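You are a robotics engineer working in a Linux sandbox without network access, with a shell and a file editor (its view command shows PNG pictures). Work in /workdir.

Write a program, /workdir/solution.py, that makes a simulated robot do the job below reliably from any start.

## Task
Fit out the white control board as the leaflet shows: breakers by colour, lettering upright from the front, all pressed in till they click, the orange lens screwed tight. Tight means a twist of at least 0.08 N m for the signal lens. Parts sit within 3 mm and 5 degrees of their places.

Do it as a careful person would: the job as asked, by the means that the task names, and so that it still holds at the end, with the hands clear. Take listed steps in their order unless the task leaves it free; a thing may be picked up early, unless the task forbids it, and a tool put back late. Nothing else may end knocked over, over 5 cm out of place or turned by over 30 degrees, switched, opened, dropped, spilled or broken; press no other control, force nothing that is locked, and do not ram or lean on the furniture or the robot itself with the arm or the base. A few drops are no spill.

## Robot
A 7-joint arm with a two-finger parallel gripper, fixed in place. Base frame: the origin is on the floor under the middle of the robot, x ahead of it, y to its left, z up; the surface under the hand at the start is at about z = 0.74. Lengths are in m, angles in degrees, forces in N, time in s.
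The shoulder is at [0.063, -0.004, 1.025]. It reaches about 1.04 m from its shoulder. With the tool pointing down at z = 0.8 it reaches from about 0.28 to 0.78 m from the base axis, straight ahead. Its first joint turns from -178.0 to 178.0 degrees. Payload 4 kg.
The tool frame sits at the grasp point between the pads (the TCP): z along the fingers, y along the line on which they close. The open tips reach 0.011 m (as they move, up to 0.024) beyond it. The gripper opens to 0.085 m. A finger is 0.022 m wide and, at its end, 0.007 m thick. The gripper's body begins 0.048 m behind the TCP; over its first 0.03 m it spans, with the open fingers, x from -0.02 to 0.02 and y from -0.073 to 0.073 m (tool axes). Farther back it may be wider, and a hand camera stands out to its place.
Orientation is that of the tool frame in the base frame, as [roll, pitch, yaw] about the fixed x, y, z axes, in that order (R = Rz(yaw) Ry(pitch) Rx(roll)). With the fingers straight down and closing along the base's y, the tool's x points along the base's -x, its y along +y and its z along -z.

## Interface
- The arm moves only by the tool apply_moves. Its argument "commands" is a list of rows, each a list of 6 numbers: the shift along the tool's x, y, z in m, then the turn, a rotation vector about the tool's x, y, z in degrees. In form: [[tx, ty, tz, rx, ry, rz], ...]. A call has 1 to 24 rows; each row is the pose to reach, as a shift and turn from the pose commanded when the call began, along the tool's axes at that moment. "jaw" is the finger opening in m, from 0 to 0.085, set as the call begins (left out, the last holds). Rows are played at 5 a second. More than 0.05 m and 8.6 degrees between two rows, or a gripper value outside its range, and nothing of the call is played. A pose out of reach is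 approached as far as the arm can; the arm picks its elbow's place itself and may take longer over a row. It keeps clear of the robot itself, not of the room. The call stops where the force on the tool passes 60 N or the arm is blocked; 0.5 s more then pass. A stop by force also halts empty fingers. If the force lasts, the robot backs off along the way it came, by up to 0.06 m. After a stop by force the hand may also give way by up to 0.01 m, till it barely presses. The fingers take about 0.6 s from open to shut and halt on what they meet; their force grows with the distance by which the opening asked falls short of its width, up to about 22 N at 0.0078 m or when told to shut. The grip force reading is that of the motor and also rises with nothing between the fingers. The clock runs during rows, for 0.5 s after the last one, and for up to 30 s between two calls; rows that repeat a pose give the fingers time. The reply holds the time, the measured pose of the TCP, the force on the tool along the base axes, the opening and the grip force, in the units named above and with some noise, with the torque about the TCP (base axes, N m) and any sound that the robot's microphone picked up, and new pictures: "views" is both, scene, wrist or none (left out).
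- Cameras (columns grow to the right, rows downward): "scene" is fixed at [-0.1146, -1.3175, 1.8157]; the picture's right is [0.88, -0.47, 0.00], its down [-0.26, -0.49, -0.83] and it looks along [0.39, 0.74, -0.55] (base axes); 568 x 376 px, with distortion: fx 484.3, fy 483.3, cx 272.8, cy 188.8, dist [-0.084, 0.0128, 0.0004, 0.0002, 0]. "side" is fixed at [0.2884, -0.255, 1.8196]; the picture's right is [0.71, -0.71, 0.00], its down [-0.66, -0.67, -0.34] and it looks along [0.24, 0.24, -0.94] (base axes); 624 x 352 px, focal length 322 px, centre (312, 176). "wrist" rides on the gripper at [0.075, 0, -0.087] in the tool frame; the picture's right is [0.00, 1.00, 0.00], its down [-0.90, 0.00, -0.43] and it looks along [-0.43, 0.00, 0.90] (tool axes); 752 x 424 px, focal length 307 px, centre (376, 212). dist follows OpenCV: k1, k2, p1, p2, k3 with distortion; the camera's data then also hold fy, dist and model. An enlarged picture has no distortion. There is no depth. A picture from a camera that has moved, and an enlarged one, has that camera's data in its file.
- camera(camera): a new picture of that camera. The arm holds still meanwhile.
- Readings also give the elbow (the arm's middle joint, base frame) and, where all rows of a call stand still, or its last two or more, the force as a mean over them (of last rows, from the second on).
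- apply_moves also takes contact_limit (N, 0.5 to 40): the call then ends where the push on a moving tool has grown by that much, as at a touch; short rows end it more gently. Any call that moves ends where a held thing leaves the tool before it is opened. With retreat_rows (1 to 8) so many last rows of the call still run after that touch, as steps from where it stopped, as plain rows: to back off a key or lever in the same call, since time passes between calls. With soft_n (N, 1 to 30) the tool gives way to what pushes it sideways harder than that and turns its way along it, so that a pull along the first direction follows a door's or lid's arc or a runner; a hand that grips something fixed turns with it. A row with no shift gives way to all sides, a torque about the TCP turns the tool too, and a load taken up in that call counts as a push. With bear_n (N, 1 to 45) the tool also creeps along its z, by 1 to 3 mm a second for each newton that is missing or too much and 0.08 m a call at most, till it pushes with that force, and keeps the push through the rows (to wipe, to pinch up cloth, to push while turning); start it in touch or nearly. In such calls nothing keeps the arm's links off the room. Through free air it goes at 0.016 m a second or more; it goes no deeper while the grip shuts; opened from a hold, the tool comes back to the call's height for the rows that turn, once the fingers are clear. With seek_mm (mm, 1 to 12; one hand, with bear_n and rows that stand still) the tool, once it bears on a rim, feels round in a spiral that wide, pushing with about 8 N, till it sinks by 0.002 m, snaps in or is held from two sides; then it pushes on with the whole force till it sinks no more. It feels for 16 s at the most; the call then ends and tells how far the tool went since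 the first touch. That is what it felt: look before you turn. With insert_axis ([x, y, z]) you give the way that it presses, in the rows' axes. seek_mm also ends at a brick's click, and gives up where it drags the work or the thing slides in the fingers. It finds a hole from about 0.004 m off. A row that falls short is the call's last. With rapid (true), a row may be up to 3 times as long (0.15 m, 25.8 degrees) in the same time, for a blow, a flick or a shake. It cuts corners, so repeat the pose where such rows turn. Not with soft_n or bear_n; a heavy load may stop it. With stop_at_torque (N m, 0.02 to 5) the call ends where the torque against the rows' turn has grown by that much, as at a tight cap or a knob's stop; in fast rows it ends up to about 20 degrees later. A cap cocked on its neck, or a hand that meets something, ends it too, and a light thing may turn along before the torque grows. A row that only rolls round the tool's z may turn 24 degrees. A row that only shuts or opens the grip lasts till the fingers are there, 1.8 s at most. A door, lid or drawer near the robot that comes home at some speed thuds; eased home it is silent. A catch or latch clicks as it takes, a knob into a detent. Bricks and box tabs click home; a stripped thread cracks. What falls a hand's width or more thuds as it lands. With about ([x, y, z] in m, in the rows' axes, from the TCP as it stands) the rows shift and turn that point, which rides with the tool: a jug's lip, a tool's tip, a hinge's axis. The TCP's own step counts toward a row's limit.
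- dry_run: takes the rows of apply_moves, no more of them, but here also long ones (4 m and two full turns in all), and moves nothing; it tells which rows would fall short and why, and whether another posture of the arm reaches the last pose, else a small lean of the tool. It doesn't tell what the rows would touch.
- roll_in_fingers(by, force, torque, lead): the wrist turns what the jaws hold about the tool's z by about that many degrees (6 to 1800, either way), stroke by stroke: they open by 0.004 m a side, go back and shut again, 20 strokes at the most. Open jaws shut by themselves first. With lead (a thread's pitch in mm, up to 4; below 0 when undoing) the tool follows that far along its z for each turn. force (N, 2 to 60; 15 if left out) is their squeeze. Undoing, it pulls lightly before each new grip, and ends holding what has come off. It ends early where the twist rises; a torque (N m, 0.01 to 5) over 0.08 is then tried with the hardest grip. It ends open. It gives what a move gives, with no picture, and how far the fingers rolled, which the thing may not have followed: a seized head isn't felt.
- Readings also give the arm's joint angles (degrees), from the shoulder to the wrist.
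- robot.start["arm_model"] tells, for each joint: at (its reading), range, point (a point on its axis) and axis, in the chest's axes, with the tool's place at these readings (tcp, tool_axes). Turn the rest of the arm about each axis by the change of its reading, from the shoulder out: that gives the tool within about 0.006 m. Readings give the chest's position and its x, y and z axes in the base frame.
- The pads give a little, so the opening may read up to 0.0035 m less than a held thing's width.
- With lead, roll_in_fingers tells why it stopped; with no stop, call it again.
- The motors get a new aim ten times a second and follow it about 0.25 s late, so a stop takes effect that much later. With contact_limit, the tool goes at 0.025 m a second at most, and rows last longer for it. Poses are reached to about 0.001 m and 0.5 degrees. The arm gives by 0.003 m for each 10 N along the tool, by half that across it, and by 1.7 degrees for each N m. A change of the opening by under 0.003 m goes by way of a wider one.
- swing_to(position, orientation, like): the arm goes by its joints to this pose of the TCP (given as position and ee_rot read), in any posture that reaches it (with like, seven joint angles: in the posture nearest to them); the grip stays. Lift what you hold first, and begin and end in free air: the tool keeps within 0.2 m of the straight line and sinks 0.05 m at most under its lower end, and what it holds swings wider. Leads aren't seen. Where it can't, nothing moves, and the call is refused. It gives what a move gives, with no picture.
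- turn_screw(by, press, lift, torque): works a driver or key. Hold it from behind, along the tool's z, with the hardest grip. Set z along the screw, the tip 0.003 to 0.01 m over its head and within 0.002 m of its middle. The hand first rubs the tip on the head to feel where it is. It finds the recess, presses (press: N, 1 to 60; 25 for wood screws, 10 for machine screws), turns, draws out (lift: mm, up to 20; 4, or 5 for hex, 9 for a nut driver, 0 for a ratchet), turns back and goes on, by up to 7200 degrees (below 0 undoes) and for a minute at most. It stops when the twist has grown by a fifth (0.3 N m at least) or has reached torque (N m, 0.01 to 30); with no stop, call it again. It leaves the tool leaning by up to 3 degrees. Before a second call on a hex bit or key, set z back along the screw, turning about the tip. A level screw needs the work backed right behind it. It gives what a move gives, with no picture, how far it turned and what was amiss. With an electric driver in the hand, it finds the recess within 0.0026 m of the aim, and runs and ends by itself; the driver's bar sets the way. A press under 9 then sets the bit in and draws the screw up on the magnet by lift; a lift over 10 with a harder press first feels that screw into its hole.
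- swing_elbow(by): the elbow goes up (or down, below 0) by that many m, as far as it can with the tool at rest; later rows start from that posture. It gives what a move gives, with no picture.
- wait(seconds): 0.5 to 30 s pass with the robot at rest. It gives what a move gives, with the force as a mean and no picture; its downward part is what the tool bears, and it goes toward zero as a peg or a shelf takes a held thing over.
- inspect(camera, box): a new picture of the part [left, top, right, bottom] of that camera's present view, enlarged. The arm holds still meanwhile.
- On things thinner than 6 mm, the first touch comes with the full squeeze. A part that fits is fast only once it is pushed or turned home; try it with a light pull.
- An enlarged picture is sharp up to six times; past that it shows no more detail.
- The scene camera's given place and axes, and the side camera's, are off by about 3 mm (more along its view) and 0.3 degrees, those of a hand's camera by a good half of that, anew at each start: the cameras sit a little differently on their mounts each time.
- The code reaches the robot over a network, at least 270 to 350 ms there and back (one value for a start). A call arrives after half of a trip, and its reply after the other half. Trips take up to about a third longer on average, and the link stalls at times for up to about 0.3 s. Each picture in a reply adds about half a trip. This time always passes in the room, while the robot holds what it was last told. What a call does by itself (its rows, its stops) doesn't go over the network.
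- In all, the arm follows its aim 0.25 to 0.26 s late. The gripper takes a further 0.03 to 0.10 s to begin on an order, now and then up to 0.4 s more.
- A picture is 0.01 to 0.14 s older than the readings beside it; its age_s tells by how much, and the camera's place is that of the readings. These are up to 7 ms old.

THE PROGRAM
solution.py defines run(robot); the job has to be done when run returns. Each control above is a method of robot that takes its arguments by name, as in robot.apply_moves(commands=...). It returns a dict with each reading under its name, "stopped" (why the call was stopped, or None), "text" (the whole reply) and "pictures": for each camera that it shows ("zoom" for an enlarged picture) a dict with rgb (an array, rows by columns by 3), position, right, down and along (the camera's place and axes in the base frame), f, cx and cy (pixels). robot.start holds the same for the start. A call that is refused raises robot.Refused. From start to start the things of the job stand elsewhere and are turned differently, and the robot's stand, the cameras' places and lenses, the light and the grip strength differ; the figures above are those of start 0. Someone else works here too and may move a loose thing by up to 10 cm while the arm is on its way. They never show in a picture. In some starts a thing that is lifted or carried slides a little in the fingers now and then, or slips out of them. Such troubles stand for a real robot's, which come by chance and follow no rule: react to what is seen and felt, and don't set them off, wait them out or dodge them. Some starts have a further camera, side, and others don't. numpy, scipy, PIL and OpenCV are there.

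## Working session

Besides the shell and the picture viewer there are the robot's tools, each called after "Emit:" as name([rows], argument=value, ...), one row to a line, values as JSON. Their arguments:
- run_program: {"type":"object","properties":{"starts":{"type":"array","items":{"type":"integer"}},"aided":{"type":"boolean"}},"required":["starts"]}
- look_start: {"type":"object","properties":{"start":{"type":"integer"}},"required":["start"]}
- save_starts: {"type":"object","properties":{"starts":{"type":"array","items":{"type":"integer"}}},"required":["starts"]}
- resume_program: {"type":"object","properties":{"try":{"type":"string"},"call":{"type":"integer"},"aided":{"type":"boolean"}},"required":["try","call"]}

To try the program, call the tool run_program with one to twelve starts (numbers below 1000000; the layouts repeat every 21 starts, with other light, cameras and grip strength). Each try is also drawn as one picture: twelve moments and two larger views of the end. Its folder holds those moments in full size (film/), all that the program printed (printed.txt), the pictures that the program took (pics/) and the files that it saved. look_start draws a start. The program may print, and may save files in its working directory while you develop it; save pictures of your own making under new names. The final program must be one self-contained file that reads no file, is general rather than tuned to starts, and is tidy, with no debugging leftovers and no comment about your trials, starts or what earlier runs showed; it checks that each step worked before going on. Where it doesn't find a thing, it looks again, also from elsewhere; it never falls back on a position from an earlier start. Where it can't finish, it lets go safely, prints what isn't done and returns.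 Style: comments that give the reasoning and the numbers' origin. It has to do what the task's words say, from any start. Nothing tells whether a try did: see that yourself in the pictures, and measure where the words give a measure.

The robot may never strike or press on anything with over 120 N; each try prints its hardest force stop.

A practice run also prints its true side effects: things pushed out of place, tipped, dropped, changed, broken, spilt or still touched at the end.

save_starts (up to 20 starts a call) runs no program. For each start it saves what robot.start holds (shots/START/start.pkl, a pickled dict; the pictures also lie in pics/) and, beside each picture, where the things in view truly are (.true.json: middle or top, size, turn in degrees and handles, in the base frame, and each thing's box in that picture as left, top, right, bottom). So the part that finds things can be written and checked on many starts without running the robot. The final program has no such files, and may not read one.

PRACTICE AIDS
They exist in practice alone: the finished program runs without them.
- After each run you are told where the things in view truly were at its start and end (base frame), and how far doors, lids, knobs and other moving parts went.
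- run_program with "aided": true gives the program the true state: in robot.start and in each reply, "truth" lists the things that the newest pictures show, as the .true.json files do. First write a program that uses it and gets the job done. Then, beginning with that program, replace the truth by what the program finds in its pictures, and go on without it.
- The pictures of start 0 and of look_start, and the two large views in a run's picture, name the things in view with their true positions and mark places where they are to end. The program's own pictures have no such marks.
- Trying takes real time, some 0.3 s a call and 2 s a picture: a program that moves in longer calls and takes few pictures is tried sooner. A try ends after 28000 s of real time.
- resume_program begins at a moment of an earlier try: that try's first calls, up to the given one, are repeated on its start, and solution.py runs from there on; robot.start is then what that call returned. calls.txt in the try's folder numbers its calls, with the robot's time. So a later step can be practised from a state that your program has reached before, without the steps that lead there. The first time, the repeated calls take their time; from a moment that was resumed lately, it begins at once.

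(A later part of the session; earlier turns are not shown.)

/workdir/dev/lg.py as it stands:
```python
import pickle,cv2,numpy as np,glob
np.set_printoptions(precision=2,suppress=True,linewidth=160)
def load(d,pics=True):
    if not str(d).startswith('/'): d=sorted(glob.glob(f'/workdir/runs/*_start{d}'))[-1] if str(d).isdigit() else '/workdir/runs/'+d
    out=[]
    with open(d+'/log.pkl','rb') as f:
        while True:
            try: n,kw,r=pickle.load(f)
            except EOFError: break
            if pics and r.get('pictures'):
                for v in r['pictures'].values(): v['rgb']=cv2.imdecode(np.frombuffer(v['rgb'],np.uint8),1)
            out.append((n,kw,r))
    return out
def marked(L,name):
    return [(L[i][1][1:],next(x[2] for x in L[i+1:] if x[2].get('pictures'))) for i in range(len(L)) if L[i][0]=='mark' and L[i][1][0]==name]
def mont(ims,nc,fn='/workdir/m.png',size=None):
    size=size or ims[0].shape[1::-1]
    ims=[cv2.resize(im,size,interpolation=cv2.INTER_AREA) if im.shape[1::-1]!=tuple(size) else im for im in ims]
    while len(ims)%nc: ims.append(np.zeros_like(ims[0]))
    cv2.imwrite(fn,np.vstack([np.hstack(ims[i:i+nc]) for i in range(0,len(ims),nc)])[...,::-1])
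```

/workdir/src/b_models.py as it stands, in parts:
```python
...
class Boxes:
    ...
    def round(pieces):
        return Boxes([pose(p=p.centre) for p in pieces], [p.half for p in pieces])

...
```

```bash
cd /workdir/dev; python3 - <<'E'
import pickle,numpy as np
np.set_printoptions(precision=2,suppress=True,linewidth=200)
for s in range(21):
    r=pickle.load(open(f'/workdir/shots/{s}/start.pkl','rb'))
    print(s,np.array(r['position']),np.array(r['ee_rot']).round(),np.array(r['joint angles']).round(),r['opening'])
from lg import *
E=[]
for s in range(21,40):
    L=load(s,False)
    if s in(21,35): print(s,np.array(L[0][2]['position']),np.array(L[0][2]['joint angles']).round())
    J=[kw[1:] for n,kw,r in L if n=='mark' and kw[0]=='joints']
    e=np.array([(j[2],j[5]-b,(j[6]-r+180)%360-180) for j,b,r in J]); print(s,np.abs(e).max(0),end=' | ')
L=load(21,False); print(L[3][0],L[3][2].get('text')); print([x[2].keys() for x in L[:2]])
E
```

```text
0 [0.37 0.27 1.08] [-180.    0.  180.] [ 34.  14. -10.  84.   2.  82. 136.] 0.0853
1 [0.44 0.12 1.08] [180.   0. 180.] [-27.  24. -65.  84.  22.  85. 142.] 0.0856
2 [ 0.46 -0.04  1.04] [-180.    0.  180.] [  49.   34.   90.   94.  -34.   87. -136.] 0.0853
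3 [0.23 0.4  1.07] [-180.    0. -180.] [ 65.  17.  -2.  83.   0.  80. 113.] 0.0853
4 [ 0.48 -0.19  1.03] [ 180.    0. -180.] [   1.   24.   38.   85.  -15.   77. -142.] 0.0853
5 [0.43 0.16 1.04] [ 180.    0. -180.] [-11.  20. -46.  91.  14.  76. 143.] 0.085
6 [ 0.38 -0.25  1.09] [-180.    0. -180.] [ -29.   13.   13.   82.   -3.   85. -138.] 0.0853
7 [ 0.46 -0.07  1.07] [-180.    0. -180.] [  45.   34.   93.   90.  -34.   92. -132.] 0.0851
8 [0.44 0.13 1.01] [ 180.    0. -180.] [-19.  23. -54.  95.  20.  72. 141.] 0.0854
9 [0.46 0.03 1.02] [-180.    0.  180.] [-39.  25. -62.  93.  23.  75. 152.] 0.0852
10 [0.46 0.05 1.09] [-180.    0.  180.] [-40.  28. -77.  83.  28.  90. 145.] 0.0853
11 [0.48 0.26 1.06] [-180.    0.  180.] [ 22.  26. -18.  71.   8.  84. 142.] 0.0852
12 [ 0.45 -0.3   1.04] [-180.    0.  180.] [ -24.   27.   23.   74.  -10.   81. -134.] 0.0853
13 [0.47 0.2  1.04] [-180.    0. -180.] [  4.  25. -35.  80.  15.  79. 141.] 0.0855
14 [ 0.47 -0.07  1.08] [ 180.    0. -180.] [  12.   16.   31.   83.   -8.   84. -162.] 0.0853
15 [ 0.47 -0.27  1.04] [180.   0. 180.] [ -16.   27.   29.   75.  -13.   82. -135.] 0.0853
16 [ 0.53 -0.14  1.01] [-180.    0. -180.] [   9.   29.   42.   80.  -20.   78. -146.] 0.0849
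17 [0.34 0.3  1.02] [-180.    0.  180.] [ 46.  16.  -0.  92.   0.  71. 133.] 0.0853
18 [ 0.46 -0.08  1.07] [-180.    0. -180.] [  13.   14.   32.   87.   -8.   81. -161.] 0.0853
19 [ 0.46 -0.06  1.07] [ 180.    0. -180.] [  46.   34.   93.   90.  -34.   92. -134.] 0.0853
20 [ 0.5  -0.22  1.  ] [180.   0. 180.] [  -6.   29.   35.   81.  -16.   75. -138.] 0.0855
21 [0.52 0.05 1.02] [-29.  35. -63.  81.  31.  82. 147.]
21 [50.    2.94 22.91] | 22 [47.3   4.51 14.87] | 23 [61.7  10.5  40.58] | 24 [38.4   2.33 16.17] | 25 [58.6   8.15 27.78] | 26 [55.6   3.87 25.16] | 27 [75.1  21.41 43.31] | 28 [43.9   2.05 19.68] | 29 [54.4   4.24 24.67] | 30 [39.1   3.49 17.79] | 31 [50.    5.66 30.71] | 32 [47.7   5.21 27.05] | 33 [36.9   2.26 18.74] | 34 [51.    3.25 23.44] | 35 [ 0.46 -0.    1.06] [126. -42.  82.  90.  42.  95. 138.]
35 [125.2    1.13  10.8 ] | 36 [31.8   1.63 14.28] | 37 [50.2   7.32 22.35] | 38 [54.3   8.28 32.32] | 39 [59.6  10.39 31.33] | apply_moves time: 6.9
position: [0.589, 0.0014, 1.16]
ee_rot: [179.9, -24.8, -0.1]
force: [-1.0, -0.2, 0.5]
moment: [-0.01, -0.02, -0.01]
opening: 0.0853
grasp_force: 0.0
joint angles: [-20.2, 13.6, -27.3, 76.8, 9.2, 66.5, -7.1]
elbow: [0.1434, -0.0384, 1.4332]
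joints allow a turn about the tool's z of: [170.0, -220.0]
chest position: [0.0001, 0.0, 1.0249]
chest axes: [[1.0, 0.0, 0.0], [0.0, 1.0, 0.0], [0.0, 0.0, 1.0]]
[dict_keys(['stopped', 'text', 'time', 'position', 'ee_rot', 'force', 'moment', 'opening', 'grasp_force', 'joint angles', 'elbow', 'chest position', 'chest axes', 'truth', 'pictures', 'arm_model']), dict_keys(['stopped', 'text', 'time', 'position', 'ee_rot', 'force', 'moment', 'opening', 'grasp_force', 'joint angles', 'elbow', "joints allow a turn about the tool's z of", 'chest position', 'chest axes', 'truth', 'pictures'])]
```

```bash
cd /workdir/dev; python3 - <<'E'
from lg import *
ims=[marked(load(s),'leaf')[0][1]['pictures']['zoom']['rgb'] for s in (25,)]
L=load(25); ims.append(marked(L,'high')[0][1]['pictures']['wrist']['rgb']); ims+= [marked(L,'survey')[k][1]['pictures']['wrist']['rgb'] for k in (2,3)]
mont(ims,2)
L=load('010_start0',False) if glob.glob('/workdir/runs/010_start0/log.pkl') else None
E
ls /workdir/runs/010_start0 /workdir/runs/008_start0; grep -h -i -E "heard|stopped|left the" -r /workdir/runs/0{08,09,10}*/printed.txt | cut -c1-260 | head -20
```

```text
/workdir/runs/008_start0:
calls.txt
film
film.png
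h0.pkl
h1.pkl
h2.pkl
h3.pkl
h4.pkl
h5.pkl
h6.pkl
h7.pkl
h8.pkl
h9.pkl
pics
printed.txt
solution.py

/workdir/runs/010_start0:
calls.txt
film
film.png
pics
printed.txt
solution.py
STOP stopped in row 2: the held thing left the tool; the commanded pose is now the measured one
lift 12.4 [0.6122, 0.282, 0.8509] [-179.8, -0.3, -4.2] F [-0.1, -0.6, 0.4] M [-0.01, -0.02, 0.01] 0.0001 17.1 stopped in row 2: the held thing left the tool; the commanded pose is now the measured one {'stopped in row 2': 'the held thing left the tool; the com
push 60.6 [0.6094, 0.0489, 0.8152] [-179.9, 0.2, 0.2] F [-4.8, 0.9, 4.7] M [-0.01, 0.09, -0.05] 0.0103 21.9 None {'heard': 'snap'}
touch 85.7 [0.706, -0.1333, 0.8069] [-179.6, 0.2, 90.1] F [-0.5, 1.2, 0.1] M [-0.09, -0.03, -0.01] 0.031 21.5 stopped in row 5: the force on the tool changed by as much as was asked; the commanded pose now lies on the row's line, as far along as the tool got {
stopped: the twist at the wrist rose to the torque asked for
stopped: the twist at the wrist rose to the torque asked for
STOP stopped in row 10: the held thing left the tool; the commanded pose is now the measured one
touch [0.7059, -0.1354, 0.8093] [179.9, 0.0, 139.7] F [-0.5, 0.2, 0.7] M [-0.01, 0.0, -0.01] 0.0001 stopped in row 5: the force on the tool changed by as much a 
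turn [0.7056, -0.1356, 0.8094] [179.9, 0.0, 133.3] F [0.3, 0.8, 1.3] M [0.0, 0.05, -0.01] 0.0002 stopped in row 1: the held thing left the tool; the commande 
grip [0.7052, -0.1364, 0.8093] [179.8, 0.2, -166.8] F [-0.29, 0.05, 2.37] M [0.01, 0.01, 0.0] 0.0001 stopped in row 2: the held thing left the tool; the commande 
touch [0.7061, 0.032, 0.7914] [179.9, 0.1, -89.9] F [-0.7, -0.2, -1.3] M [-0.01, 0.06, -0.03] 0.056 stopped in row 4: the force on the tool changed by as much a 
touch [0.7062, -0.1425, 0.7979] [179.8, 0.0, -90.2] F [0.1, 0.7, 0.8] M [0.0, -0.03, -0.01] 0.044 stopped in row 3: the force on the tool changed by as much a 
seek [0.7056, -0.1403, 0.7891] [-178.9, 0.3, -90.4] F [0.1, 0.2, 7.3] M [-0.03, 0.02, -0.04] 0.044 stopped in row 1: it sank and bears again, or is held from t snap
heard: snap
stopped in row 1: it sank and bears again, or is held from two sides; the commanded pose is now the measured one
touch [0.6141, 0.0324, 0.8] [179.9, 0.0, 90.1] F [-0.2, -0.7, 0.9] M [-0.01, 0.01, 0.0] 0.0338 stopped in row 4: the force on the tool changed by as much a 
```

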